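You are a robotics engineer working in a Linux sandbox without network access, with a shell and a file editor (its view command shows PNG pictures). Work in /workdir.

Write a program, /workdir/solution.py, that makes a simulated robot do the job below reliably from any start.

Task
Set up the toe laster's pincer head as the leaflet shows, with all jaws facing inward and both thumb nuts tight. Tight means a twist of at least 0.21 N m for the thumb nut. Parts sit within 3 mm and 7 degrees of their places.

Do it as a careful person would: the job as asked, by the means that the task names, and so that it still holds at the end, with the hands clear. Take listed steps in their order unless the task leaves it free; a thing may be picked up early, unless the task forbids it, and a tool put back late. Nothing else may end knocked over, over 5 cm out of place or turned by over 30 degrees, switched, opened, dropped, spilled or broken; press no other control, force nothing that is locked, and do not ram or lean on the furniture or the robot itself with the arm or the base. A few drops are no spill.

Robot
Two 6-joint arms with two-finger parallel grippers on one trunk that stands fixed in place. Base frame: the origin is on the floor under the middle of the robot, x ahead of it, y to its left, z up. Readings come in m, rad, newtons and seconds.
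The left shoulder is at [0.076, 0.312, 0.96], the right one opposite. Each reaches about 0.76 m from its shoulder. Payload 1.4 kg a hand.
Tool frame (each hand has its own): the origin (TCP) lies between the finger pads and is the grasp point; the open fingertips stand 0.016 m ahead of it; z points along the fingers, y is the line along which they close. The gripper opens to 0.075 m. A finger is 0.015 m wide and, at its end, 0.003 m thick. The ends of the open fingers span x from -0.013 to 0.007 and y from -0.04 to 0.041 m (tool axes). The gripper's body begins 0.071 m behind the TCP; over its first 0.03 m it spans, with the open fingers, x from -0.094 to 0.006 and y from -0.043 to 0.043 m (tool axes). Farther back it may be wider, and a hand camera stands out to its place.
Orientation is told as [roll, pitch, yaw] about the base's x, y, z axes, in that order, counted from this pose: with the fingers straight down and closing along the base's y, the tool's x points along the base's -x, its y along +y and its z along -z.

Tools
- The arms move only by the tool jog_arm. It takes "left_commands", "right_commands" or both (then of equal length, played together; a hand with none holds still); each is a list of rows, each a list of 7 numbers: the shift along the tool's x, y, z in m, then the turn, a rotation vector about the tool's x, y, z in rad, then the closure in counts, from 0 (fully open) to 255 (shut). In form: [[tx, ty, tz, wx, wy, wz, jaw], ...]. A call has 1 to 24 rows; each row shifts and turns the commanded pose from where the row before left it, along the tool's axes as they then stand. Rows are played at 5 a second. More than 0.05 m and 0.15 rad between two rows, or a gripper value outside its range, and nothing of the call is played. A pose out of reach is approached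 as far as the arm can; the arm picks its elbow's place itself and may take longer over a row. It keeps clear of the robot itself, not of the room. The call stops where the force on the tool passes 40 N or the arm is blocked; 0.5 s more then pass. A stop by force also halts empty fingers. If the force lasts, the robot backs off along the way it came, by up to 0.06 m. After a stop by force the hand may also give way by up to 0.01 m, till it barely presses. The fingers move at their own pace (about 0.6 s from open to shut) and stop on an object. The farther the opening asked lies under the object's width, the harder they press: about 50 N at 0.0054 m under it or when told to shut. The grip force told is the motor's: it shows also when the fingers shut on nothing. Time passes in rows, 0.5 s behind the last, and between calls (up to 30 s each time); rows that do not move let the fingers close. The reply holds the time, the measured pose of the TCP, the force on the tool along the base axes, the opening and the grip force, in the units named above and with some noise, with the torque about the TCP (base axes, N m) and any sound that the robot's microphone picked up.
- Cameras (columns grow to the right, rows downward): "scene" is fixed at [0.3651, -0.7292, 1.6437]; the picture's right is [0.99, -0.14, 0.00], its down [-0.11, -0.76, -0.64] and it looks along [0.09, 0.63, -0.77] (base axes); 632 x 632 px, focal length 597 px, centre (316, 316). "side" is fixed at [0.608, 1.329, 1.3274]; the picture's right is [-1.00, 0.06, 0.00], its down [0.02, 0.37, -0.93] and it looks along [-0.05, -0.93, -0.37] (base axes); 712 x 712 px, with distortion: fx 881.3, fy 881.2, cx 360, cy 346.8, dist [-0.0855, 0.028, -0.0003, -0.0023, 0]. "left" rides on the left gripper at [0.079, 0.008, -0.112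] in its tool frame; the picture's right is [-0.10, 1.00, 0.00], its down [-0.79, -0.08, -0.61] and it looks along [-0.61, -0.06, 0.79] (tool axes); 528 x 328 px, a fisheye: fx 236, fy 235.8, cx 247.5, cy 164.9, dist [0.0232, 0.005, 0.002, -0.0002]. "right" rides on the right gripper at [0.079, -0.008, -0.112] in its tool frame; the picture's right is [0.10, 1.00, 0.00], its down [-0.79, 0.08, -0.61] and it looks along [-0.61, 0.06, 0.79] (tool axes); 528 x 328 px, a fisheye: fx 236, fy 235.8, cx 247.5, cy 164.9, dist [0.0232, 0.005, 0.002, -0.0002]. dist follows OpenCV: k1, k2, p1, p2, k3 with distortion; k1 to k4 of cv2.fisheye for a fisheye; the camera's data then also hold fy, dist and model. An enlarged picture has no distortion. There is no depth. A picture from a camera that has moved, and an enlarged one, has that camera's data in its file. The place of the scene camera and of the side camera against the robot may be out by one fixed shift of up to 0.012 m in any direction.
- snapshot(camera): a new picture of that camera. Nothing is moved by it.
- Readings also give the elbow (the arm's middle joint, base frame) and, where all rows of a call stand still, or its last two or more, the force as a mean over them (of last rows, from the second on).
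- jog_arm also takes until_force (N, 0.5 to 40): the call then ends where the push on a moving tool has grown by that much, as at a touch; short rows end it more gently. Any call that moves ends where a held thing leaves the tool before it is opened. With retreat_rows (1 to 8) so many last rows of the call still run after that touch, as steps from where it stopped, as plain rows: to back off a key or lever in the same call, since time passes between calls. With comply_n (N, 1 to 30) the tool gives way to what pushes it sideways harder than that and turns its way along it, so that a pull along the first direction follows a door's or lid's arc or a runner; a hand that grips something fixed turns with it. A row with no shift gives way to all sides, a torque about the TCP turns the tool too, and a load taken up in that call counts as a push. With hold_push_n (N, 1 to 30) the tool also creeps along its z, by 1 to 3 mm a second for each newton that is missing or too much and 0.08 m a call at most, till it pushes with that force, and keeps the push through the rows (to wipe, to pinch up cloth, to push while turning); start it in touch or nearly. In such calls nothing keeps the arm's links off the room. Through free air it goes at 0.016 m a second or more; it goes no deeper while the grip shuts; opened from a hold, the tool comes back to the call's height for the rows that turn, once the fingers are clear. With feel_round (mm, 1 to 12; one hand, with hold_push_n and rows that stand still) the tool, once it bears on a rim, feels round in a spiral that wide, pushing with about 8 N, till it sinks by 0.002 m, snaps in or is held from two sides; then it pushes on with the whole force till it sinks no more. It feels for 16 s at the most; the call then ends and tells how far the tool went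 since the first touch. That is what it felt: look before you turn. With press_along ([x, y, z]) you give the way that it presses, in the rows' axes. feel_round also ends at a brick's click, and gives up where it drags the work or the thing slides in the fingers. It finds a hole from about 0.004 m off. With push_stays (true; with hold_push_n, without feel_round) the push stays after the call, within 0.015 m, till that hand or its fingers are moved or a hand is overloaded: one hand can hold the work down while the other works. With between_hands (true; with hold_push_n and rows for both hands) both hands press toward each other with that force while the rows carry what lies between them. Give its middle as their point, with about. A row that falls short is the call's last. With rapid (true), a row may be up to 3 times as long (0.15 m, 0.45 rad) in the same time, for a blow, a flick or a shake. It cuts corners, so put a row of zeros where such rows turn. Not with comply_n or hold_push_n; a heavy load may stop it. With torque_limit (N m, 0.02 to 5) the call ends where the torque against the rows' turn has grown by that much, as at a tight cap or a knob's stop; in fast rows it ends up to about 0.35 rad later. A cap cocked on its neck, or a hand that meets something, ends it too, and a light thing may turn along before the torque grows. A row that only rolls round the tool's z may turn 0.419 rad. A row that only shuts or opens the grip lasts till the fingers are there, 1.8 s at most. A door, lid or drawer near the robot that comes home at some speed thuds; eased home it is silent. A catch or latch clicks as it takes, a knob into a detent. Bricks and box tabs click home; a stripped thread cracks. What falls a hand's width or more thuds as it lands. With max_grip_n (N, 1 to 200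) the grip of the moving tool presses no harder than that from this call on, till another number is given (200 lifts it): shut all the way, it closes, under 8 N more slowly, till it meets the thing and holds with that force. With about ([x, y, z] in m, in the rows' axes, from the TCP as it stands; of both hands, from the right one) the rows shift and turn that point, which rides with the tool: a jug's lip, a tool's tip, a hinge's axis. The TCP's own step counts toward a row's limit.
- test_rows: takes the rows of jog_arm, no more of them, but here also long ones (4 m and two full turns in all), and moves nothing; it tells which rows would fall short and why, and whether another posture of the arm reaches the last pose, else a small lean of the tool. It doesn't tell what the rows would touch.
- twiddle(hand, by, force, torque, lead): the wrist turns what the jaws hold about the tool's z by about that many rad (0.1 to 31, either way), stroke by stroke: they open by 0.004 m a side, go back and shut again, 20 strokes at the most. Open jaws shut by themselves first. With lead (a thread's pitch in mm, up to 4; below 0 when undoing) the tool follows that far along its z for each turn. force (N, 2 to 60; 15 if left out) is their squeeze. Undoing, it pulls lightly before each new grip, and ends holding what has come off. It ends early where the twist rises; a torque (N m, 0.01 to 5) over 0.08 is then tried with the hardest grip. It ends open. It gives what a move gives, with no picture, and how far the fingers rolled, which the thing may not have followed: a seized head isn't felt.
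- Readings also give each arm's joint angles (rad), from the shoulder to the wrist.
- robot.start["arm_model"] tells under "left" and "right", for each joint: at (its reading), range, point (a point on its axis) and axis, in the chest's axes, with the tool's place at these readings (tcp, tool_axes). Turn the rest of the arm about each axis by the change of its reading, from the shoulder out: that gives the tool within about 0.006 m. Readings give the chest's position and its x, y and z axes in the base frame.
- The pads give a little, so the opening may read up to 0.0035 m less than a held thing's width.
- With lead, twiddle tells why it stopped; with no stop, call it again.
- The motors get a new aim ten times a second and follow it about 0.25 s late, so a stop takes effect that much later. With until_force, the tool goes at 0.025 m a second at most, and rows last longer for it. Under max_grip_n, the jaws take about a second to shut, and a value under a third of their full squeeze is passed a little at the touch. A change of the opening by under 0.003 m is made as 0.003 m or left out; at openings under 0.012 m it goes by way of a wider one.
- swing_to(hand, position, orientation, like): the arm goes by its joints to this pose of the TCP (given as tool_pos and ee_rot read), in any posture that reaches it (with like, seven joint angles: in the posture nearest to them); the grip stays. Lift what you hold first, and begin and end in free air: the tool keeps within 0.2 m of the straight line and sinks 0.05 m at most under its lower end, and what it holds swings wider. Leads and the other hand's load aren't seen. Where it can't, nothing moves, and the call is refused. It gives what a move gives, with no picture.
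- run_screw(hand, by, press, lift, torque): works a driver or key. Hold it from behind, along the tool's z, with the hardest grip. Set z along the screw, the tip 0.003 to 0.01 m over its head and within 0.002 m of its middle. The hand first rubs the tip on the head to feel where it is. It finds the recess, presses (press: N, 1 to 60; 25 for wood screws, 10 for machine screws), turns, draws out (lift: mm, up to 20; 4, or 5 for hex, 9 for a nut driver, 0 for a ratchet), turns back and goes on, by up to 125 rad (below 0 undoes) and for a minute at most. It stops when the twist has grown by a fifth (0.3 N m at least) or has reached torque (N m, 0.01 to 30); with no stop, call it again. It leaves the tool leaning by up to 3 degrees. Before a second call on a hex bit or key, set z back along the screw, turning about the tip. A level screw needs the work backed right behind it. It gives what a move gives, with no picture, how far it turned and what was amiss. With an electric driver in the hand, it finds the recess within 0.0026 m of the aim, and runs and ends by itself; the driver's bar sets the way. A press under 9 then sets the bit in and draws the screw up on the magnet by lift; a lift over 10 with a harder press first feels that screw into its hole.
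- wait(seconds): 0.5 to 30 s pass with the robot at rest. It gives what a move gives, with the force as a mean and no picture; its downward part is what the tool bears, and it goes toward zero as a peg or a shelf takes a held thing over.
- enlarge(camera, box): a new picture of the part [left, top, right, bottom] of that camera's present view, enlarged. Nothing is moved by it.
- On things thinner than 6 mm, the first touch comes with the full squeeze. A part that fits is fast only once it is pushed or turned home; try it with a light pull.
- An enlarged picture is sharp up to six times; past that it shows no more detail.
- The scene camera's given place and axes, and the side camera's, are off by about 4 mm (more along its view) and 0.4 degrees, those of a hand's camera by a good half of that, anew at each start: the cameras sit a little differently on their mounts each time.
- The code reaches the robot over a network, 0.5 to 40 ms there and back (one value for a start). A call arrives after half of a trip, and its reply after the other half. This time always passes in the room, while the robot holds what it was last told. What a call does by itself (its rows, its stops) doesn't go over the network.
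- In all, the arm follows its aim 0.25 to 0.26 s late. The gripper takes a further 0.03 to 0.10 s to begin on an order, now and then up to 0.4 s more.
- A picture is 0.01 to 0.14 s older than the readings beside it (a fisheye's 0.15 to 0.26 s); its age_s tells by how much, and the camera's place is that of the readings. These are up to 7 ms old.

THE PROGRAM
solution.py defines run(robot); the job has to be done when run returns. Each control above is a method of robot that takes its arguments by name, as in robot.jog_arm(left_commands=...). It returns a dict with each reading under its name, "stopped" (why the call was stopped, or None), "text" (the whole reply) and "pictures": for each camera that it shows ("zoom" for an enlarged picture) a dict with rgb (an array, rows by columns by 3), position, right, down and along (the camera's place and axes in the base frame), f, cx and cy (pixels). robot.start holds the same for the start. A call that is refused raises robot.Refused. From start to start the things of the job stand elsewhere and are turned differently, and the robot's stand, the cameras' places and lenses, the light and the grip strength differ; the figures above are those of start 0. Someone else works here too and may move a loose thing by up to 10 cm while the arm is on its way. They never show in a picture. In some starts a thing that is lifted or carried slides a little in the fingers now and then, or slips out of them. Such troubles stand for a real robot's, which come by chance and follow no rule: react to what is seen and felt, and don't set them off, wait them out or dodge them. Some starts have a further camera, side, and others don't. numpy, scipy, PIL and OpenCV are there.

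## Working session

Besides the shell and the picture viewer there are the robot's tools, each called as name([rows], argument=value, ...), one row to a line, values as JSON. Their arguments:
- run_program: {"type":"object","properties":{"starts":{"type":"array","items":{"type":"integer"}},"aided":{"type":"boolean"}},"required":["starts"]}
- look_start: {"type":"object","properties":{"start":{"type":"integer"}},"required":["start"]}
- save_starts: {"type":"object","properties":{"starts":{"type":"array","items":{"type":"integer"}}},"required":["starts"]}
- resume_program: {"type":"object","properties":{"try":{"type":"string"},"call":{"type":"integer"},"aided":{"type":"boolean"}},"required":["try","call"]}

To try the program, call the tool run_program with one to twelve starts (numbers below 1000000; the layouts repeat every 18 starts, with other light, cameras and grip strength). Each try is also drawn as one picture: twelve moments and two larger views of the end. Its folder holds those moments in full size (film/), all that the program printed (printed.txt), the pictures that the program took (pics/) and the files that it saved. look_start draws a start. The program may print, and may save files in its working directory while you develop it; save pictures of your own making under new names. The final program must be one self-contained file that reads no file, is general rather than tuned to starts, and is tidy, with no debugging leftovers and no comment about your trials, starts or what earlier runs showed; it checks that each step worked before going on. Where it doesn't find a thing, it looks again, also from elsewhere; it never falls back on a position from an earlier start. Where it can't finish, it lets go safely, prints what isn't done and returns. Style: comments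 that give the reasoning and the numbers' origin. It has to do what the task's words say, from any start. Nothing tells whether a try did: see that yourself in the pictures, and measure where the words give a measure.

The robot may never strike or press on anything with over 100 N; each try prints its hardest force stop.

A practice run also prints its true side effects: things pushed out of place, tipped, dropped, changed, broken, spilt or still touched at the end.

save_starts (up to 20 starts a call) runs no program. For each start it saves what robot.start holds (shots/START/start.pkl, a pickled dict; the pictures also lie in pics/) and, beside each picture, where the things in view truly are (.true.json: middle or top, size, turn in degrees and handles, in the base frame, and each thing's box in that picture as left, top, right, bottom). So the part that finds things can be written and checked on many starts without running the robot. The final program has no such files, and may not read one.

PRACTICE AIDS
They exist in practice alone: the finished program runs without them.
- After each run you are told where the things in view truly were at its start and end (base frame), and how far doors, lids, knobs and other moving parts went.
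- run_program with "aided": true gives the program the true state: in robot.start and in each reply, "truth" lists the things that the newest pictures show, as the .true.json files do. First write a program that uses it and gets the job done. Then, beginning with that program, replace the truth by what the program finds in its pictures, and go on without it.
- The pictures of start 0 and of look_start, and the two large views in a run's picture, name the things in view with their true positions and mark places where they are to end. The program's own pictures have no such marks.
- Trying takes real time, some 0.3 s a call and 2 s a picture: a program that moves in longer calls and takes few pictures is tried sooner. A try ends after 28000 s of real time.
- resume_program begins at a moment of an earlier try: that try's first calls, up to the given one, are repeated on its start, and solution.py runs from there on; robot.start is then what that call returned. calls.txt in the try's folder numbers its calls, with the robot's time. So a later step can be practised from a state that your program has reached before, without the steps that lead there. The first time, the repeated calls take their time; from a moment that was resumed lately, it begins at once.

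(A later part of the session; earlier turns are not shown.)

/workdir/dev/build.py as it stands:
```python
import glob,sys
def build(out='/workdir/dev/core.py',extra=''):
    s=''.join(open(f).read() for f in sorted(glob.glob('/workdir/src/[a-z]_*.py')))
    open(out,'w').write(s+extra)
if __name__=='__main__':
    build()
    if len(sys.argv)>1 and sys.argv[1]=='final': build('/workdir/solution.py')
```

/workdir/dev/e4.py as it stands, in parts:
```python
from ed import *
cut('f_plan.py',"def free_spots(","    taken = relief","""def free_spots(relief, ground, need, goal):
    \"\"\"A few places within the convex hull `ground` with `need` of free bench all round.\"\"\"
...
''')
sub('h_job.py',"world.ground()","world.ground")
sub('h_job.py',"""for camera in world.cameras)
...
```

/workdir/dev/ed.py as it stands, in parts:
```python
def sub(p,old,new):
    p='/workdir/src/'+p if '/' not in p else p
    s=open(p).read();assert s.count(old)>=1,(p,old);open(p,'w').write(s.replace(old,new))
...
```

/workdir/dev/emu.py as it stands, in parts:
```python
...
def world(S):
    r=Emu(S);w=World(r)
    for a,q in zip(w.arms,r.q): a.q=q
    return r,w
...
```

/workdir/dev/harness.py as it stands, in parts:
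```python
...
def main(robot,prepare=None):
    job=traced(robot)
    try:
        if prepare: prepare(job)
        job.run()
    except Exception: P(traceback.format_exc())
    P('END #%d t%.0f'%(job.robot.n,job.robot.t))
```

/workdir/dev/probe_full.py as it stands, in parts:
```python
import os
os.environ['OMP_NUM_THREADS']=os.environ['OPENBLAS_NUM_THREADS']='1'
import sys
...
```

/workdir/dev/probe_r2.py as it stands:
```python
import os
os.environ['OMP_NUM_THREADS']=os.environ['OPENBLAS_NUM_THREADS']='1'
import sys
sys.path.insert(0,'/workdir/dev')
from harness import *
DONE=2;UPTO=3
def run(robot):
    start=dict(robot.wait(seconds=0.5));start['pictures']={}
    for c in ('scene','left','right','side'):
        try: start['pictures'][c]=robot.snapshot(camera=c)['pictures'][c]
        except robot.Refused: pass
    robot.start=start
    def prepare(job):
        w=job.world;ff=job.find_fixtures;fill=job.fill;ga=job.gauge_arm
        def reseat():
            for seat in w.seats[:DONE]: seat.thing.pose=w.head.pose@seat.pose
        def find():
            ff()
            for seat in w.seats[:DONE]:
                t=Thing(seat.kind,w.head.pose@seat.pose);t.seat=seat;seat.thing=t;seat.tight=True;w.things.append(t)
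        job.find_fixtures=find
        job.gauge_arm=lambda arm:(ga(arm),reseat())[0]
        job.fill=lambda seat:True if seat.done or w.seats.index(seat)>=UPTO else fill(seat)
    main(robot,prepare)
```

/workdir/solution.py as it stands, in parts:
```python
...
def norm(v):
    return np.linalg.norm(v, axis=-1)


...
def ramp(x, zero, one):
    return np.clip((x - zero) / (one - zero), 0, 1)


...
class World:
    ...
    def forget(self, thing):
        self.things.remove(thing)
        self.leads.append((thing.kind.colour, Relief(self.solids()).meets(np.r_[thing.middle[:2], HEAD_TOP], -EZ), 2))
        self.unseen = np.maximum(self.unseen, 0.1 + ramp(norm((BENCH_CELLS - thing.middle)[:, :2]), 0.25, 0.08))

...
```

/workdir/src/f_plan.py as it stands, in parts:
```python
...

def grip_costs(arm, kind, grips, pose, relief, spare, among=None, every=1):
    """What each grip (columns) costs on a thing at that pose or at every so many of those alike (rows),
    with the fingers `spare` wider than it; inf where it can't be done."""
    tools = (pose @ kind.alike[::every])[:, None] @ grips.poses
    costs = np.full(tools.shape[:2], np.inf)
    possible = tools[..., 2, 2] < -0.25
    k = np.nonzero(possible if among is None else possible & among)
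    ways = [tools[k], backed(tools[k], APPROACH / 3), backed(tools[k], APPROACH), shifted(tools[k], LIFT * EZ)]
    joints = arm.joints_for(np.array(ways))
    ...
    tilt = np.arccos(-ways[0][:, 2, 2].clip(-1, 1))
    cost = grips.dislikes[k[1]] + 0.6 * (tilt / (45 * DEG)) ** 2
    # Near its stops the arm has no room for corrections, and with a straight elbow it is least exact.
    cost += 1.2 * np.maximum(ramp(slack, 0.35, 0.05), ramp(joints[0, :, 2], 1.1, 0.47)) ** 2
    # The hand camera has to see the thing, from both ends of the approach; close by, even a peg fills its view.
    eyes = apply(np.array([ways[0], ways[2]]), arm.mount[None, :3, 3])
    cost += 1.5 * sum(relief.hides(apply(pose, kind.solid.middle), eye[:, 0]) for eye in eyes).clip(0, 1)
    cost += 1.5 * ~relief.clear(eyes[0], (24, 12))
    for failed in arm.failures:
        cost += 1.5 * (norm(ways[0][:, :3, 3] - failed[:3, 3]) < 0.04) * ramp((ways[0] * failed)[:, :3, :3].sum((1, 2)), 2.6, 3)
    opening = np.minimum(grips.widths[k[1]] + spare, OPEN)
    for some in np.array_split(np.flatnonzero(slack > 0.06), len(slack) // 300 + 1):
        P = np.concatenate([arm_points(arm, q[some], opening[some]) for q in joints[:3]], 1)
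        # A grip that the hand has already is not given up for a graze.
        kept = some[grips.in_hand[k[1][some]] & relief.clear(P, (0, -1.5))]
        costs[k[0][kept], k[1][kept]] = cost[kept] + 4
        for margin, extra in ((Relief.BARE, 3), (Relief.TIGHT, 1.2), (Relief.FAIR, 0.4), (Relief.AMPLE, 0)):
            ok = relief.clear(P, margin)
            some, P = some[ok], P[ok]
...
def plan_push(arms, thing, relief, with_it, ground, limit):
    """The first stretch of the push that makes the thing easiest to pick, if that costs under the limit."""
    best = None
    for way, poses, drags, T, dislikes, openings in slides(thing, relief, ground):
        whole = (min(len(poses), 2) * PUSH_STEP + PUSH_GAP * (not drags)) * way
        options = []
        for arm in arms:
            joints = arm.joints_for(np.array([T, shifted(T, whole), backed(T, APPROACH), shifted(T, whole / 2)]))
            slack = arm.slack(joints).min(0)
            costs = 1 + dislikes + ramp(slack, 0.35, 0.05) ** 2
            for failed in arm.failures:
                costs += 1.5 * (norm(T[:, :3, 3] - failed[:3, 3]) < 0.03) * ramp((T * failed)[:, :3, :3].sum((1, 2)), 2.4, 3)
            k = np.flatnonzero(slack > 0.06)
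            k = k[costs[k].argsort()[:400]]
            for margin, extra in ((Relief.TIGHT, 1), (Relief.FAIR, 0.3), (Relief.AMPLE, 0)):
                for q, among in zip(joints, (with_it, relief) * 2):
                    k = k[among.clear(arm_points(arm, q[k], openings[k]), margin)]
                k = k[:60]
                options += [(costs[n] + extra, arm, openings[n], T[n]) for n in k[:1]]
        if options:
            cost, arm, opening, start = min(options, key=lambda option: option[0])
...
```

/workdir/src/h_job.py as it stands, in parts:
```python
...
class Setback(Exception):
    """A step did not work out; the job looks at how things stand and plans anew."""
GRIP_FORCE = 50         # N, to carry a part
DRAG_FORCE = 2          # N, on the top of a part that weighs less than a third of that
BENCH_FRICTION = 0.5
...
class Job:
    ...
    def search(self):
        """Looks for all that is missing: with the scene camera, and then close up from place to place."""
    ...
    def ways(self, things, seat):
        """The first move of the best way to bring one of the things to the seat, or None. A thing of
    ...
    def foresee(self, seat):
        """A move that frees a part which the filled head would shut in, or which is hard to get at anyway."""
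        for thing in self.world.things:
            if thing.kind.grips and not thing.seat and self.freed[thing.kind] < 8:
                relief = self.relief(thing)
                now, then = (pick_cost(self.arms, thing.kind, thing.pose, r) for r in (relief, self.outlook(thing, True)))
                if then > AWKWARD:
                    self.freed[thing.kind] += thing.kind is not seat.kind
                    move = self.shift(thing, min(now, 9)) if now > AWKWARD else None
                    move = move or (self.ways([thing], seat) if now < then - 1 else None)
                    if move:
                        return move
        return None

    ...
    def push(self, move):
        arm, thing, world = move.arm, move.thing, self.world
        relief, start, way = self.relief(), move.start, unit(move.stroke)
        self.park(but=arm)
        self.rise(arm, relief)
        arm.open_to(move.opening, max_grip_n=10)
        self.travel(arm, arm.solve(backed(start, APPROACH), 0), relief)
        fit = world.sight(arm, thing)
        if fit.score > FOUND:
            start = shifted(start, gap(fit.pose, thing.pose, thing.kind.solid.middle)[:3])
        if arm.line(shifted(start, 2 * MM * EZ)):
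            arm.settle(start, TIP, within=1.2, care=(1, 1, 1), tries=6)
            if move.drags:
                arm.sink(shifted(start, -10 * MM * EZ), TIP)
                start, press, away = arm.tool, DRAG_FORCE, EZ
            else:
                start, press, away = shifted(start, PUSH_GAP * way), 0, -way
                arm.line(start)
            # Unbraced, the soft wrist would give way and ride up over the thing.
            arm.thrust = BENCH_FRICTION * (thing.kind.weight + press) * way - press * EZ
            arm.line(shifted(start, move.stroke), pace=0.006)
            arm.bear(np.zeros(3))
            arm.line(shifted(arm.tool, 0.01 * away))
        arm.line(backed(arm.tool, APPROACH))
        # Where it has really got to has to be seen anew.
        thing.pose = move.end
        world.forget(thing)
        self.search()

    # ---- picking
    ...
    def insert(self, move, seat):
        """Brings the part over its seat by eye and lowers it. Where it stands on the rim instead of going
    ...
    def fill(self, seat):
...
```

```bash
cd /workdir; cp final_056.py solution.py; d=$(ls -d runs/058*); cat $d/printed.txt | tail; cut -c1-200 $d/o.txt | tail -50
```

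```text
    + side pincer [276 244 746]y175 
  scan right v002 #71 t382 r120 missing []
    + corner pincer [130 -400 747]y124T95 v003 s0.69 m0.73 f0.78 n280
FILL corner pincer #71 t382 r120
  NO WAY corner pincer #71 t382 r129
Setback: no grip takes the corner pincer to its place.
  scan right v004 #87 t404 r153 missing []
    + corner pincer [132 -399 749]y132T90 v005 s0.78 m0.81 f0.86 n384
  way corner pincer right [132 -399 749]y132T90 cost 8.9 tilt 30>60 w20 stop [383 -327 740]y-135 #87 t404 r162
    sight corner pincer v006 s0.77 m0.82 f0.83 n246 [0.4 0.3 -2.4 1.2 0.4 0.0]
      line 1 [-0.3 -1.0 -0.1 -0.2 -0.2 -0.1] F [-0 -1 0]
      line 1 [1.2 0.0 1.1 -0.3 -0.0 0.0] F [-0 -1 2]
      settle 1 [0.4 0.4 -0.8 -0.1 -0.1 0.4] F [0 -1 0]
      line 1 [-0.2 -0.4 3.6 0.0 -0.1 0.1] F [1 -0 -2]
      line 1 [0.1 0.2 2.6 0.3 0.4 -0.0] F [-0 -0 -1]
      line 1 [-0.2 0.2 1.0 0.1 0.1 0.0] F [0 0 -1]
    load v007 s0.68 m0.71 f0.89 n352 [1.3 -0.2 -2.4 0.5 0.8 0.2] w19.7
  way corner pincer right held cost 5.4 tilt 31>61 w20 stop [403 -387 740]y-135 #99 t430 r183
    load v008 s0.76 m0.79 f0.81 n368 [-0.3 0.1 0.5 -0.1 -1.1 -0.1] w19.7
      line 1 [1.3 -0.2 1.2 0.1 -0.4 0.1] F [0 -1 -1]
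      settle 1 [1.3 -0.2 0.2 0.1 -0.4 0.1] F [0 -1 -1]
      line 1 [0.1 -0.1 -1.8 0.0 0.0 0.0] F [-1 -0 3]
      line 1 [1.2 -0.6 1.2 -0.2 -0.6 -0.1] F [-0 0 1]
  way corner pincer right [402 -387 740]y-135 cost 1.4 tilt 0>0 w20 seat #108 t447 r209
    sight corner pincer v009 s0.72 m0.76 f0.74 n289 [0.5 -2.0 -0.2 -0.1 -0.1 -0.5]
      line 1 [-0.6 -2.2 -2.0 -0.3 0.0 0.2] F [1 -1 1]
      line 1 [-1.2 0.3 -1.8 0.3 0.2 -0.0] F [1 -0 1]
      settle 1 [-0.8 -0.0 -0.3 0.2 -0.0 -0.0] F [1 -1 0]
      line 1 [3.7 -0.6 4.5 -0.1 -0.6 -0.0] F [-0 0 -3]
    load v010 s0.76 m0.80 f0.76 n303 [-1.2 1.1 -0.2 -1.2 0.1 0.2] w19.7
  way corner pincer right held cost 1.8 tilt 1>1 w20 seat #117 t466 r225
    load v011 s0.75 m0.82 f0.56 n303 [0.1 0.1 -0.2 -0.1 0.0 -0.1] w19.7
    head m0.91 1062 [0.5 0.1 -0.0 0.1 -0.1 0.1]
      v012
      line 1 [-1.3 1.6 -2.4 -0.1 0.4 0.1] F [0 -0 -1]
      settle 1 [-0.6 -0.0 0.8 0.2 0.3 -0.1] F [1 0 -2]
    load v013 s0.79 m0.85 f0.58 n303 [0.0 -0.1 -0.0 0.1 0.0 0.0] w19.7
    head m0.91 854 [0.8 0.3 0.2 0.1 -0.3 0.0]
      v014
      settle 1 [0.0 0.1 -0.9 0.3 -0.0 -0.1] F [1 0 -2]
      sink 0 [0.4 -0.2 -0.6 0.1 0.0 -0.1] F [0 0 -1]
    load v015 s0.75 m0.79 f0.59 n280 [0.2 -0.0 -0.1 0.0 0.1 0.1] w19.7
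    head m0.90 837 [0.1 0.2 -0.4 0.1 -0.2 -0.0]
      v016
      line 1 [-0.4 -0.1 -0.9 -0.1 0.2 -0.0] F [1 -0 1]
      line 1 [1.8 0.8 3.0 0.1 -0.4 0.0] F [0 -0 -1]
    head m0.91 674 [0.2 0.5 -0.2 0.1 -0.2 -0.0]
   inspect corner pincer v017 s0.74 m0.78 f0.61 n264 [-0.1 0.2 1.3 -0.2 0.6 0.1] #137 t484 r252
Not done: side pincer, side pincer, side pincer, side pincer, insole pad, last guide, wiper plate, wiper plate, thumb nut, thumb nut.
END #138 t489
```

```bash
cd /workdir/dev; sed -i -e 's/^DONE=2;UPTO=3/DONE=0;UPTO=1/' probe_r2.py; cp probe_r2.py ../solution.py
```

```text
(no output)
```

resume_program(try="056_start334", call=114, aided=true)

```text
start 334: the program ran to its end; ended at 746 s after 269 calls; force stops 0; side effects: none; picture: runs/059_start334/film.png
truly, at the start (base frame, m): toe pincer middle [0.462, -0.257, 0.777], turned 64.0 degrees; corner pincer middle [0.543, 0.193, 0.777], turned 179.0 degrees; corner pincer middle [0.486, -0.323, 0.777], turned -55.0 degrees; side pincer middle [0.381, 0.279, 0.783], turned -99.0 degrees; side pincer middle [0.36, -0.359, 0.783], turned -66.0 degrees; side pincer middle [0.367, 0.188, 0.783], turned -99.0 degrees; side pincer middle [0.36, 0.143, 0.783], turned -99.0 degrees; insole pad middle [0.665, 0.064, 0.75], turned -171.0 degrees; last guide middle [0.375, -0.112, 0.759], turned 144.0 degrees; wiper plate middle [0.695, 0.287, 0.745], turned 100.0 degrees; wiper plate middle [0.563, -0.434, 0.745], turned 86.0 degrees; thumb nut middle [0.69, -0.161, 0.748], turned -18.0 degrees; thumb nut middle [0.606, -0.283, 0.748], turned 35.0 degrees; pincer holder middle [0.375, 0.21, 0.75], turned -99.0 degrees; pincer holder middle [0.386, -0.407, 0.75], turned -66.0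 degrees
truly, at the end (base frame, m): toe pincer middle [0.598, -0.1, 0.789], turned -89.0 degrees; corner pincer middle [0.543, 0.193, 0.777], turned 179.0 degrees; corner pincer middle [0.486, -0.323, 0.777], turned -55.0 degrees; side pincer middle [0.381, 0.279, 0.783], turned -99.0 degrees; side pincer middle [0.36, -0.359, 0.783], turned -66.0 degrees; side pincer middle [0.367, 0.188, 0.783], turned -99.0 degrees; side pincer middle [0.36, 0.143, 0.783], turned -99.0 degrees; insole pad middle [0.611, 0.094, 0.75], turned -168.0 degrees; last guide middle [0.375, -0.112, 0.759], turned 144.0 degrees; wiper plate middle [0.695, 0.287, 0.745], turned 100.0 degrees; wiper plate middle [0.563, -0.434, 0.745], turned 86.0 degrees; thumb nut middle [0.423, -0.328, 0.748], turned 121.0 degrees; thumb nut middle [0.606, -0.283, 0.748], turned 35.0 degrees; pincer holder middle [0.386, -0.407, 0.75], turned -66.0 degrees
```

```bash
cd /workdir; cp final_056.py solution.py; d=$(ls -d runs/059*); cat $d/printed.txt | tail -5; grep -vE "^      (line|settle|v0)|head m|load v" $d/o.txt | cut -c1-170 | tail -60
```

```text
  scan scene v001 #66 t287 r96 missing ['thumb nut']
    + pincer holder [388 -414 740]y24 
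    + pincer holder [376 204 740]y171 
    + wiper plate [769 252 740]y-170 
    + wiper plate [494 -477 750]y-171T180 
    + insole pad [660 76 740]y-80 
    + toe pincer [459 -261 740]y-26 
    + corner pincer [491 -326 740]y-144 
    + corner pincer [544 183 740]y89 
    + thumb nut [607 -289 740]y-3 
    + last guide [376 -119 740]y-126 
    + side pincer [365 -363 745]y-156 
    + side pincer [386 273 745]y171 
    + side pincer [365 136 745]y171 
    + side pincer [372 184 744]y172 
  scan right v002 #69 t300 r102 missing []
    + thumb nut [685 -178 754]y-126T90 v003 s0.59 m0.64 f0.89 n164
FILL toe pincer #69 t300 r102
  PUSH insole pad left [660 76 740]y-80 -> [612 89 740]y-80 cost 2.7 tool [666 87 783]y18T133 #69 t300 r113
    sight insole pad v004 s0.81 m0.85 f0.68 n256 [1.4 1.5 1.1 0.0 -0.4 -0.1]
      sink 0 [-1.0 0.9 -7.6 0.2 1.1 -0.1] F [2 -1 0]
  scan left v005 #93 t353 r147 missing []
    + insole pad [660 78 740]y-80 v006 s0.86 m0.92 f0.84 n237
  PUSH thumb nut right [685 -178 754]y-126T90 -> [685 -228 754]y-126T90 cost 5.5 tool [680 -186 787]y135T150 #93 t353 r178
    sight thumb nut v007 s0.58 m0.64 f0.92 n162 [-0.4 -2.4 -3.5 0.1 0.0 -0.1]
      sink 0 [-3.7 0.1 -11.5 -0.4 1.5 0.0] F [3 0 2]
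  scan right v008 #115 t426 r226 missing ['thumb nut']
  scan scene v009 #119 t436 r233 missing ['thumb nut']
  scan right v010 #124 t445 r241 missing []
    + thumb nut [685 -179 754]y-126T90 v011 s0.61 m0.67 f0.93 n165
  PUSH insole pad left [660 78 740]y-80 -> [611 91 740]y-80 cost 2.6 tool [671 80 787]y18T135 #124 t445 r252
    sight insole pad v012 s0.87 m0.93 f0.65 n237 [0.3 -1.1 0.7 -0.1 -0.2 -0.3]
      sink 0 [-0.6 0.2 -7.4 0.3 0.8 0.2] F [-3 1 2]
  scan left v013 #146 t494 r285 missing []
    + insole pad [652 82 740]y-78 v014 s0.87 m0.92 f0.84 n242
  PUSH thumb nut right [685 -179 754]y-126T90 -> [672 -227 754]y-126T90 cost 5.2 tool [680 -187 787]y142T147 #146 t494 r312
    sight thumb nut v015 s0.59 m0.64 f0.90 n166 [1.7 -0.6 -1.8 0.6 0.1 0.9]
      sink 0 [-0.8 0.4 -9.1 -0.2 0.7 -0.0] F [-0 2 1]
  scan right v016 #165 t552 r349 missing []
    + thumb nut [689 -208 756]y169T180 v017 s0.57 m0.61 f0.94 n218
  PUSH insole pad left [652 82 740]y-78 -> [604 95 740]y-78 cost 2.5 tool [664 79 786]y-88T144 #165 t552 r362
    sight insole pad v018 s0.79 m0.85 f0.81 n213 [2.2 0.2 1.4 0.2 -0.2 0.2]
      sink 0 [-0.9 0.2 -11.6 0.4 0.8 0.1] F [2 -0 -0]
  scan left v019 #186 t598 r399 missing []
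    + insole pad [612 93 741]y-78 v020 s0.80 m0.85 f0.82 n225
  way thumb nut right [689 -208 756]y-46T180 cost 12.0 tilt 50>28 w30 stop [422 -318 758]y-80T103 #186 t598 r410
    sight thumb nut v021 s0.54 m0.59 f0.79 n170 [0.2 -2.4 0.2 -0.2 -0.2 -0.0]
  way thumb nut right held cost 7.9 tilt 50>28 w30 stop [422 -318 758]y-80T103 #197 t628 r447
  scan right v024 #208 t661 r489 missing []
    + thumb nut [425 -336 742]y4T6 v025 s0.70 m0.79 f0.87 n116
  way toe pincer right [459 -261 740]y-26 cost 4.2 tilt 0>0 w26 stop [343 -33 740]y140 #208 t661 r496
    sight toe pincer v026 s0.72 m0.75 f0.92 n367 [1.2 -0.7 -0.5 -0.3 0.2 -0.4]
  way toe pincer right held cost 3.8 tilt 0>0 w26 stop [343 -33 740]y140 #219 t683 r514
  way toe pincer right [345 -33 740]y140 cost 0.8 tilt 30>30 w26 seat #229 t699 r540
    sight toe pincer v029 s0.75 m0.77 f0.78 n427 [-0.5 -0.5 0.6 0.1 -0.0 -0.2]
  way toe pincer right held cost 0.6 tilt 29>29 w26 seat #238 t721 r558
      sink 0 [1.9 1.0 3.5 -0.2 0.0 -0.1] F [-1 -0 -2]
   inspect toe pincer v037 s0.80 m0.83 f0.80 n402 [-0.0 -0.1 0.2 -0.4 0.1 0.0] #263 t741 r587
Not done: corner pincer, corner pincer, side pincer, side pincer, side pincer, side pincer, insole pad, last guide, wiper plate, wiper plate, thumb nut, thumb nut.
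END #264 t746
```

```bash
cd /workdir; for f in runs/*/o.txt; do awk -v f=$(basename $(dirname $f)) '/PUSH (insole|thumb)/{p=$0;k=$2;s="";next} p&&/ sink /&&!s{s=$0} p&&$1=="+"&&$2==k{sub(/ #.*/,"",p);sub(/ v0.*/,"",$0);sub(/F .*/,"",s);gsub(/  +/," ",s);print f,p,"|",s,"|",$4,$5,$6;p=""}' $f; done | sed 's/  */ /g; s/PUSH //' | cut -c1-210 | tail -40; sed -n '/def sink/,$p' src/d_arm.py
```

```text
027_start6 insole pad left [470 16 740]y178 -> [420 16 740]y178 cost 2.5 tool [522 21 761]y120T160 | | [420 13 740]y179
027_start6 insole pad left [420 13 740]y179 -> [445 57 740]y179 cost 2.2 tool [393 -23 772]y30T160 | | [443 55 740]y168
040_start118 insole pad left [671 66 740]y-81 -> [684 71 740]y-57 cost 5.2 tool [630 53 757]y-15T125 | | [691 73 739]y-67
040_start118 insole pad left [691 73 739]y-67 -> [712 50 739]y-26 cost 4.8 tool [646 114 759]y-45T135 | | [713 45 740]y-37
044_start118 insole pad left [670 66 740]y-81 -> [627 91 740]y-81 cost 3.0 tool [683 61 791]y-91T136 | sink 7.5 [-1.1 1.0 -7.3 -0.1 1.0 -0.4] | [631 87 739]y-82
044_start118 thumb nut right [697 -164 740]y-1 -> [697 -214 740]y-1 cost 3.4 tool [697 -158 782]y120T133 | sink 9.3 [-1.3 -0.2 -9.1 0.1 0.9 0.3] | [695 -166 740]y0
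044_start118 insole pad left [631 87 739]y-82 -> [583 100 739]y-82 cost 2.3 tool [604 91 770]y-23T155 | sink 6.1 [-1.4 0.7 -6.0 0.4 0.7 -0.1] | [592 99 740]y-82
044_start118 thumb nut right [695 -166 740]y0 -> [695 -216 740]y0 cost 3.0 tool [694 -159 782]y135T131 | sink 7.1 [-1.4 0.1 -6.9 -0.2 0.8 0.1] | [696 -212 739]y-3
044_start118 thumb nut right [693 -209 740]y3 -> [693 -259 740]y3 cost 2.9 tool [687 -202 777]y137T132 | sink 8.9 [-2.5 -0.2 -8.7 -0.2 1.0 -0.1] | [695 -249 740]y1
046_start204 insole pad left [468 7 740]y178 -> [468 57 740]y178 cost 1.8 tool [468 32 779]y-17T169 | sink 0 [-0.1 0.2 -4.8 0.5 0.1 0.1] | [468 54 741]y178
047_start231 thumb nut right [240 -87 740]y-2 -> [215 -43 740]y-2 cost 1.6 tool [267 -100 776]y47T175 | sink 0 [-1.0 -1.1 -7.3 0.2 0.1 0.0] | [215 -54 740]y1
049_start240 insole pad left [470 17 740]y178 -> [483 65 740]y178 cost 1.8 tool [448 25 779]y-12T178 | sink 0 [-0.3 -0.1 -6.5 0.4 0.0 -0.1] | [486 65 740]y178
049_start244 insole pad left [663 74 740]y-81 -> [619 99 740]y-81 cost 3.3 tool [675 70 791]y-91T136 | sink 0 [-1.0 0.2 -8.1 0.2 0.6 0.0] | [624 98 739]y-82
049_start244 thumb nut right [689 -156 740]y-3 -> [689 -206 740]y-3 cost 3.4 tool [698 -143 800]y129T126 | sink 0 [-1.3 -0.0 -8.2 -0.1 0.8 0.1] | [689 -159 740]y-4
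049_start244 insole pad left [624 98 739]y-82 -> [575 111 739]y-82 cost 2.3 tool [643 95 788]y-83T150 | sink 0 [-0.8 0.6 -7.3 -0.0 0.7 -0.2] | [583 109 740]y-83
049_start244 thumb nut right [689 -159 740]y-4 -> [689 -209 740]y-4 cost 3.3 tool [698 -158 786]y178T127 | sink 0 [-1.6 0.5 -8.7 -0.3 0.7 0.5] | [696 -158 740]y1
049_start244 thumb nut right [696 -158 740]y1 -> [708 -206 740]y1 cost 3.2 tool [695 -150 788]y140T126 | sink 0 [-1.0 -0.2 -8.7 0.2 0.6 0.5] | [703 -196 740]y1
049_start251 insole pad right [324 -127 740]y-106 -> [274 -127 740]y-106 cost 1.4 tool [338 -151 779]y-30T179 | sink 0 [0.5 0.2 -6.7 0.3 -0.2 -0.1] | [272 -126 740]y-106
059_start334 insole pad left [660 76 740]y-80 -> [612 89 740]y-80 cost 2.7 tool [666 87 783]y18T133 | sink 0 [-1.0 0.9 -7.6 0.2 1.1 -0.1] | [660 78 740]y-80
059_start334 thumb nut right [685 -178 754]y-126T90 -> [685 -228 754]y-126T90 cost 5.5 tool [680 -186 787]y135T150 | sink 0 [-3.7 0.1 -11.5 -0.4 1.5 0.0] | [685 -179 754]y-126T90
059_start334 insole pad left [660 78 740]y-80 -> [611 91 740]y-80 cost 2.6 tool [671 80 787]y18T135 | sink 0 [-0.6 0.2 -7.4 0.3 0.8 0.2] | [652 82 740]y-78
059_start334 thumb nut right [685 -179 754]y-126T90 -> [672 -227 754]y-126T90 cost 5.2 tool [680 -187 787]y142T147 | sink 0 [-0.8 0.4 -9.1 -0.2 0.7 -0.0] | [689 -208 756]y169T180
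059_start334 insole pad left [652 82 740]y-78 -> [604 95 740]y-78 cost 2.5 tool [664 79 786]y-88T144 | sink 0 [-0.9 0.2 -11.6 0.4 0.8 0.1] | [612 93 741]y-78
    def sink(self, goal, point):
        """Inches straight down, 3 mm at a time, till that point of the tool is at the goal or sticks."""
        stalls = 0
        while True:
            miss = gap(goal, self.tool, point)
            left, miss[2] = -miss[2], max(miss[2], -3 * MM)
            if left < 1 * MM or stalls == 3 or not self.inch(miss, point):
                return
            stalls = stalls + 1 if left + gap(goal, self.tool, point)[2] < -0.25 * miss[2] else 0

    def rest(self):
        self.note(self.robot.wait(seconds=0.5))

    def open_to(self, width, **options):
        self.jaw = int(np.clip(round(255 * (1 - width / OPEN)), 0, 255))
        return self.send([[0] * 6 + [self.jaw]] * 2, **options)


class Gauge:
    """Works out the head's place and both arms' errors from how the hand cameras have seen the head."""

    def __init__(self, arms, head):
        self.arms, self.head = arms, head
        self.guess = np.r_[head[:2, 3], heading(head)]
        self.sightings = []

    def add(self, arm, view, fit):
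        # The fit's own scatter, plus what the error model and the shapes leave over.
        weight = np.linalg.inv(np.linalg.inv(fit.weight + leeway(50, 20)) + np.linalg.inv(leeway(0.6, 0.1)))
        self.sightings.append((arm, arm.q, arm.drift, inv(view.pose) @ fit.pose, weight))
        for _ in range(4):
            self.improve()

    def improve(self):
        """One Gauss-Newton step on the head's x, y and heading and on the arms' errors."""
        def turning(lever):
            return np.block([[np.eye(3), np.cross(lever, np.eye(3))], [np.zeros((3, 3)), np.eye(3)]])

        x = np.concatenate([self.head[:2, 3], [heading(self.head)]] + [arm.errors for arm in self.arms])
        # The fixed camera that first showed the head may be 12 mm and 0.4 degrees out.
        weights = np.r_[8 * MM, 8 * MM, 0.5 * DEG, Arm.SPREAD, Arm.SPREAD] ** -2
        H, b = np.diag(weights), weights * (np.r_[self.guess, Arm.USUAL, Arm.USUAL] - x)
        for arm, q, drift, seen, weight in self.sightings:
            joints = q + arm.bent(q, drift)
            tool, camera = arm.tool_at(joints), arm.camera_on_tool()
            point = apply(camera @ seen, HEAD.solid.middle)
            by_joint, J = jacobian(arm.side, joints, point), np.zeros((6, len(x)))
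            first = 3 + len(arm.errors) * self.arms.index(arm)
            J[:, first:first + len(arm.errors)] = np.c_[
                by_joint, by_joint * gravity_torques(arm.side, q), -by_joint * drift,
                np.kron(np.eye(2), tool[:3, :3]) @ turning(point - camera[:3, 3]),
                turning(apply(tool, point) - shoulder(arm.side))]
            J[[0, 1, 5], [0, 1, 2]] = -1
            miss = gap(self.head, tool @ camera @ seen, HEAD.solid.middle)
            weight = weight / np.sqrt(1 + miss @ weight @ miss / 20)    # a wild sighting counts for less
            H += J.T @ weight @ J
            b += J.T @ weight @ miss
        x += np.linalg.solve(H, b)
        self.head = frame(rot_z(x[2]), (x[0], x[1], BENCH))
        for arm, errors in zip(self.arms, x[3:].reshape(2, -1)):
            arm.errors = errors
```

```bash
cd /workdir/dev; python3 - <<'E'
from ed import *
sub('h_job.py',"DRAG_FORCE = 2          # N, on the top of a part that weighs less than a third of that","DRAG_FORCE = 4          # N, on the top of a part; the joints' friction may swallow half of it")
sub('h_job.py',"self.freed[thing.kind] < 8","self.freed[thing.kind] < 12")
sub('h_job.py','''        thing.pose = move.end
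        world.forget(thing)
        self.search()
''','''        before, thing.pose = thing.middle, move.end
        world.forget(thing)
        self.search()
        if any(t.kind is thing.kind and norm(t.middle - before) < norm(move.stroke) / 4 for t in world.things):
            raise Setback(f'the {thing.kind.name} did not go along with the fingertip')
''')
sub('f_plan.py','''            costs = 1 + dislikes + ramp(slack, 0.35, 0.05) ** 2
            for failed in arm.failures:
                costs += 1.5 * (norm(T[:, :3, 3] - failed[:3, 3]) < 0.03) * ramp((T * failed)[:, :3, :3].sum((1, 2)), 2.4, 3)
''','''            costs = 1 + dislikes + ramp(slack, 0.35, 0.05) ** 2 + np.sqrt(times_failed(arm, T))
''')
sub('f_plan.py','''    for failed in arm.failures:
        cost += 1.5 * (norm(ways[0][:, :3, 3] - failed[:3, 3]) < 0.04) * ramp((ways[0] * failed)[:, :3, :3].sum((1, 2)), 2.6, 3)
''','''    cost += 1.5 * times_failed(arm, ways[0])
''')
sub('f_plan.py','''def grip_costs(''','''def times_failed(arm, T):
    """For a stack of tool poses: how often one within 40 mm and some 35 degrees has come to nothing."""
    return sum((norm(T[:, :3, 3] - failed[:3, 3]) < 0.04) * ramp((T * failed)[:, :3, :3].sum((1, 2)), 2.6, 3)
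               for failed in arm.failures)


def grip_costs(''')
E
cat probe_full.py; cat > probe_upto.py <<'E'
import os
os.environ['OMP_NUM_THREADS']=os.environ['OPENBLAS_NUM_THREADS']='1'
import sys
sys.path.insert(0,'/workdir/dev')
from harness import *
UPTO=1
def run(robot):
    def prepare(job):
        w=job.world;fill=job.fill
        job.fill=lambda seat:True if seat.done or w.seats.index(seat)>=UPTO else fill(seat)
    main(robot,prepare)
E
python3 build.py >/dev/null; cp probe_upto.py ../solution.py
```

```text
import os
os.environ['OMP_NUM_THREADS']=os.environ['OPENBLAS_NUM_THREADS']='1'
import sys
sys.path.insert(0,'/workdir/dev')
from harness import *
def run(robot):
    main(robot)
```

run_program(starts=[352,370,366], aided=true)

```text
start 352: the program ran to its end; ended at 470 s after 267 calls; force stops 0; side effects: none; picture: runs/060_start352/film.png
truly, at the start (base frame, m): toe pincer middle [0.462, -0.257, 0.777], turned 64.0 degrees; corner pincer middle [0.543, 0.193, 0.777], turned 179.0 degrees; corner pincer middle [0.486, -0.323, 0.777], turned -55.0 degrees; side pincer middle [0.381, 0.279, 0.783], turned -99.0 degrees; side pincer middle [0.36, -0.359, 0.783], turned -66.0 degrees; side pincer middle [0.367, 0.188, 0.783], turned -99.0 degrees; side pincer middle [0.36, 0.143, 0.783], turned -99.0 degrees; insole pad middle [0.665, 0.064, 0.75], turned -171.0 degrees; last guide middle [0.375, -0.112, 0.759], turned 144.0 degrees; wiper plate middle [0.695, 0.287, 0.745], turned 100.0 degrees; wiper plate middle [0.563, -0.434, 0.745], turned 86.0 degrees; thumb nut middle [0.69, -0.161, 0.748], turned -18.0 degrees; thumb nut middle [0.606, -0.283, 0.748], turned 35.0 degrees; pincer holder middle [0.386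, -0.407, 0.75], turned -66.0 degrees; pincer holder middle [0.375, 0.21, 0.75], turned -99.0 degrees
truly, at the end (base frame, m): toe pincer middle [0.599, -0.1, 0.789], turned -90.0 degrees; corner pincer middle [0.543, 0.193, 0.777], turned 179.0 degrees; corner pincer middle [0.486, -0.323, 0.777], turned -55.0 degrees; side pincer middle [0.381, 0.279, 0.783], turned -99.0 degrees; side pincer middle [0.36, -0.359, 0.783], turned -66.0 degrees; side pincer middle [0.367, 0.188, 0.783], turned -99.0 degrees; side pincer middle [0.36, 0.143, 0.783], turned -99.0 degrees; insole pad middle [0.582, 0.098, 0.75], turned -171.0 degrees; last guide middle [0.375, -0.112, 0.759], turned 144.0 degrees; wiper plate middle [0.695, 0.287, 0.745], turned 100.0 degrees; wiper plate middle [0.563, -0.434, 0.745], turned 86.0 degrees; thumb nut middle [0.69, -0.204, 0.748], turned -15.0 degrees; thumb nut middle [0.606, -0.283, 0.748], turned 35.0 degrees

start 370: the program ran to its end; ended at 319 s after 194 calls; force stops 0; side effects: none; picture: runs/060_start370/film.png
truly, at the start (base frame, m): toe pincer middle [0.462, -0.257, 0.777], turned 64.0 degrees; corner pincer middle [0.543, 0.193, 0.777], turned 179.0 degrees; corner pincer middle [0.486, -0.323, 0.777], turned -55.0 degrees; side pincer middle [0.381, 0.279, 0.783], turned -99.0 degrees; side pincer middle [0.36, -0.359, 0.783], turned -66.0 degrees; side pincer middle [0.367, 0.188, 0.783], turned -99.0 degrees; side pincer middle [0.36, 0.143, 0.783], turned -99.0 degrees; insole pad middle [0.665, 0.065, 0.75], turned -171.0 degrees; last guide middle [0.375, -0.112, 0.759], turned 144.0 degrees; wiper plate middle [0.695, 0.287, 0.745], turned 100.0 degrees; wiper plate middle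 [0.563, -0.434, 0.745], turned 86.0 degrees; thumb nut middle [0.69, -0.161, 0.748], turned -18.0 degrees; thumb nut middle [0.606, -0.283, 0.748], turned 35.0 degrees; pincer holder middle [0.375, 0.21, 0.75], turned -99.0 degrees; pincer holder middle [0.386, -0.407, 0.75], turned -66.0 degrees
truly, at the end (base frame, m): toe pincer middle [0.598, -0.1, 0.789], turned -90.0 degrees; corner pincer middle [0.543, 0.193, 0.777], turned 179.0 degrees; corner pincer middle [0.486, -0.323, 0.777], turned -55.0 degrees; side pincer middle [0.381, 0.279, 0.783], turned -99.0 degrees; side pincer middle [0.36, -0.359, 0.783], turned -66.0 degrees; side pincer middle [0.367, 0.188, 0.783], turned -99.0 degrees; side pincer middle [0.36, 0.143, 0.783], turned -99.0 degrees; insole pad middle [0.58, 0.095, 0.75], turned -170.0 degrees; last guide middle [0.375, -0.112, 0.759], turned 144.0 degrees; wiper plate middle [0.695, 0.287, 0.745], turned 100.0 degrees; wiper plate middle [0.563, -0.434, 0.745], turned 86.0 degrees; thumb nut middle [0.702, -0.201, 0.748], turned -23.0 degrees; thumb nut middle [0.606, -0.283, 0.748], turned 35.0 degrees; pincer holder middle [0.386, -0.407, 0.75], turned -66.0 degrees

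start 366: the program ran to its end; ended at 332 s after 200 calls; force stops 0; side effects: none; picture: runs/060_start366/film.png
truly, at the start (base frame, m): toe pincer middle [0.431, -0.367, 0.777], turned -175.0 degrees; corner pincer middle [0.62, 0.032, 0.777], turned -117.0 degrees; corner pincer middle [0.521, -0.361, 0.777], turned -93.0 degrees; side pincer middle [0.342, 0.239, 0.783], turned -75.0 degrees; side pincer middle [0.33, -0.369, 0.783], turned -93.0 degrees; side pincer middle [0.365, 0.15, 0.783], turned -75.0 degrees; side pincer middle [0.377, 0.106, 0.783], turned -75.0 degrees; insole pad middle [0.469, 0.011, 0.75], turned 88.0 degrees; last guide middle [0.429, -0.617, 0.759], turned -88.0 degrees; wiper plate middle [0.6, 0.178, 0.745], turned -173.0 degrees; wiper plate middle [0.522, -0.498, 0.745], turned 88.0 degrees; thumb nut middle [0.687, -0.097, 0.748], turned -123.0 degrees; thumb nut middle [0.341, -0.141, 0.748], turned -38.0 degrees; pincer holder middle [0.364, 0.174, 0.75], turned -75.0 degrees; pincer holder middle [0.332, -0.425, 0.75], turned -93.0 degrees
truly, at the end (base frame, m): toe pincer middle [0.548, -0.15, 0.789], turned -90.0 degrees; corner pincer middle [0.62, 0.032, 0.777], turned -117.0 degrees; corner pincer middle [0.521, -0.361, 0.777], turned -93.0 degrees; side pincer middle [0.342, 0.239, 0.783], turned -75.0 degrees; side pincer middle [0.33, -0.369, 0.783], turned -93.0 degrees; side pincer middle [0.365, 0.15, 0.783], turned -75.0 degrees; side pincer middle [0.377, 0.106, 0.783], turned -75.0 degrees; insole pad middle [0.454, 0.059, 0.75], turned 88.0 degrees; last guide middle [0.429, -0.617, 0.759], turned -88.0 degrees; wiper plate middle [0.567, 0.098, 0.745], turned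 -164.0 degrees; wiper plate middle [0.522, -0.498, 0.745], turned 88.0 degrees; thumb nut middle [0.321, 0.025, 0.748], turned -84.0 degrees; thumb nut middle [0.341, -0.141, 0.748], turned -38.0 degrees; pincer holder middle [0.332, -0.425, 0.75], turned -93.0 degrees
```

```bash
cd /workdir; cp final_056.py solution.py; for d in runs/060*; do echo == $d; sed -n '/^FILL/,$p' $d/o.txt | grep -vE "^      (line|settle|v0)|head m|load v|scan |sight " | cut -c1-150 | tail -40; done
```

```text
== runs/060_start352
FILL toe pincer #79 t122 r161
  PUSH insole pad left [673 75 740]y-81 -> [629 100 740]y-81 cost 3.3 tool [668 103 771]y-29T138 #79 t122 r168
      sink 0 [-1.9 1.1 -5.5 0.5 1.2 -0.0] F [1 -0 2]
    + insole pad [638 96 741]y-80 v006 s0.81 m0.86 f0.93 n206
  PUSH thumb nut right [699 -155 740]y-1 -> [699 -205 740]y-1 cost 4.4 tool [698 -147 782]y134T131 #112 t198 r228
      sink 0 [-1.8 -0.3 -7.2 -0.3 1.2 0.4] F [1 -0 2]
    + thumb nut [702 -155 740]y-4 v009 s0.64 m0.71 f0.92 n144
Setback: the thumb nut did not go along with the fingertip.
    + side pincer [374 148 746]y172 v012 s0.66 m0.77 f0.56 n123
  PUSH insole pad left [638 96 741]y-80 -> [589 109 741]y-80 cost 2.3 tool [657 91 791]y-81T145 #160 t273 r301
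      sink 0 [-0.9 0.4 -7.3 0.3 0.8 -0.1] F [-0 0 0]
    + insole pad [590 108 740]y-80 v015 s0.90 m0.97 f0.87 n216
  PUSH thumb nut right [702 -155 740]y-4 -> [702 -205 740]y-4 cost 5.6 tool [700 -150 778]y176T135 #186 t329 r350
      sink 0 [-0.8 -0.6 -7.4 -0.4 0.9 0.0] F [1 0 1]
    + thumb nut [699 -199 740]y-1 v018 s0.61 m0.66 f0.92 n179
  way toe pincer right [468 -250 740]y-26 cost 4.2 tilt 0>0 w26 stop [363 -13 740]y140 #212 t386 r394
  way toe pincer right held cost 3.8 tilt 1>0 w26 stop [363 -13 740]y140 #224 t409 r412
  way toe pincer right [362 -14 740]y140 cost 0.8 tilt 30>30 w26 seat #233 t424 r431
  way toe pincer right held cost 0.6 tilt 29>29 w26 seat #243 t445 r446
      sink 0 [1.5 1.3 1.9 0.1 -0.1 0.1] F [-1 -0 -2]
   inspect toe pincer v030 s0.78 m0.81 f0.75 n370 [0.1 0.0 0.6 -0.3 -0.1 -0.1] #265 t462 r470
Not done: corner pincer, corner pincer, side pincer, side pincer, side pincer, side pincer, insole pad, last guide, wiper plate, wiper plate, thumb nu
END #267 t470
== runs/060_start366
FILL toe pincer #73 t114 r125
  PUSH wiper plate left [633 255 740]y-84 -> [590 280 740]y-84 cost 2.5 tool [660 145 760]y30T145 #73 t114 r132
    + wiper plate [589 182 740]y-75 v007 s0.73 m0.77 f0.92 n302
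  PUSH insole pad left [472 16 740]y178 -> [459 64 740]y178 cost 1.7 tool [469 32 777]y-136T176 #92 t163 r178
      sink 0 [0.0 0.0 -6.0 -0.0 0.3 -0.1] F [-2 1 3]
    + insole pad [458 65 740]y178 v010 s0.88 m0.96 f0.96 n172
  way thumb nut right [686 -93 740]y17 cost 6.4 tilt 40>40 w30 stop [320 30 740]y60 #111 t199 r217
    updown thumb nut known +1 | +1 s0.68 n191 k3.27 z-1.4 | -1 s0.48 n200 k2.35 z3.6
  way thumb nut right held cost 4.2 tilt 40>40 w30 stop [320 30 740]y60 #129 t234 r243
  way toe pincer right [430 -366 740]y95 cost 0.3 tilt 20>20 w26 seat #136 t248 r264
  way toe pincer right held cost 0.2 tilt 20>20 w26 seat #145 t270 r282
      sink 0 [-2.9 -0.6 -8.0 -0.0 0.6 0.0] F [0 -0 2]
  FEEL #159 t284 r305
      sink 0 [-2.0 -1.1 -7.9 -0.2 0.6 -0.0] F [0 0 0]
  FEEL #166 t297 r322
      sink 0 [-2.8 -0.9 -9.3 -0.1 0.7 0.1] F [1 -0 2]
      sink 0 [0.5 0.8 0.7 -0.0 -0.1 0.1] F [-0 0 -2]
   inspect toe pincer v032 s0.78 m0.82 f0.76 n327 [-0.1 0.1 0.3 -0.2 0.1 -0.0] #199 t327 r360
Not done: corner pincer, corner pincer, side pincer, side pincer, side pincer, side pincer, insole pad, last guide, wiper plate, wiper plate, thumb nu
END #200 t332
== runs/060_start370
FILL toe pincer #67 t90 r110
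  PUSH insole pad left [672 58 740]y-81 -> [629 83 740]y-81 cost 3.0 tool [667 85 774]y-13T137 #67 t90 r115
      sink 0 [-1.2 0.6 -5.6 0.2 0.8 0.1] F [-2 1 1]
    + insole pad [634 80 739]y-81 v004 s0.85 m0.91 f0.93 n204
  PUSH thumb nut right [695 -173 740]y-1 -> [708 -221 740]y-1 cost 4.6 tool [683 -170 771]y134T131 #92 t140 r157
      sink 0 [-1.8 -0.1 -6.8 0.0 0.9 0.1] F [-1 0 2]
    + thumb nut [708 -212 740]y2 v007 s0.68 m0.74 f0.94 n174
  PUSH insole pad left [634 80 739]y-81 -> [586 93 739]y-81 cost 2.4 tool [639 84 778]y-82T146 #114 t184 r208
      sink 0 [-0.9 0.6 -6.5 0.4 0.6 0.2] F [-1 1 1]
    + insole pad [588 90 739]y-81 v010 s0.85 m0.92 f0.92 n179
  way toe pincer right [463 -264 740]y-27 cost 4.2 tilt 0>0 w26 stop [363 -33 740]y140 #141 t237 r252
  way toe pincer right held cost 3.8 tilt 0>0 w26 stop [363 -33 740]y140 #153 t261 r271
  way toe pincer right [363 -33 740]y140 cost 0.8 tilt 30>30 w26 seat #163 t277 r293
  way toe pincer right held cost 0.5 tilt 29>30 w26 seat #172 t296 r308
      sink 0 [0.4 0.3 3.0 -0.1 0.3 -0.1] F [1 -0 -2]
   inspect toe pincer v022 s0.83 m0.86 f0.83 n370 [-0.0 -0.2 0.3 -0.1 -0.1 0.0] #193 t313 r332
Not done: corner pincer, corner pincer, side pincer, side pincer, side pincer, side pincer, insole pad, last guide, wiper plate, wiper plate, thumb nu
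END #194 t319
```

```bash
cd /workdir/dev; python3 dead.py; python3 build.py final; cp ../solution.py ../final_061.py; rm -rf ../src_061; cp -r ../src ../src_061; wc -l ../solution.py; python3 -c "
import ast;ast.parse(open('/workdir/solution.py').read())"; awk 'length>130' ../solution.py | wc -l; grep -nE "open\(|import " ../solution.py
```

```text
never read: ['_', '__init__']
unused in hover {'head'}
unused in goes_in {'head'}
long lines []
2559 ../solution.py
0
7:import copy
8:from collections import Counter
10:import cv2
11:import numpy as np
12:from numpy.lib.stride_tricks import sliding_window_view
13:from scipy.spatial import ConvexHull
14:from scipy.spatial.transform import Rotation
```

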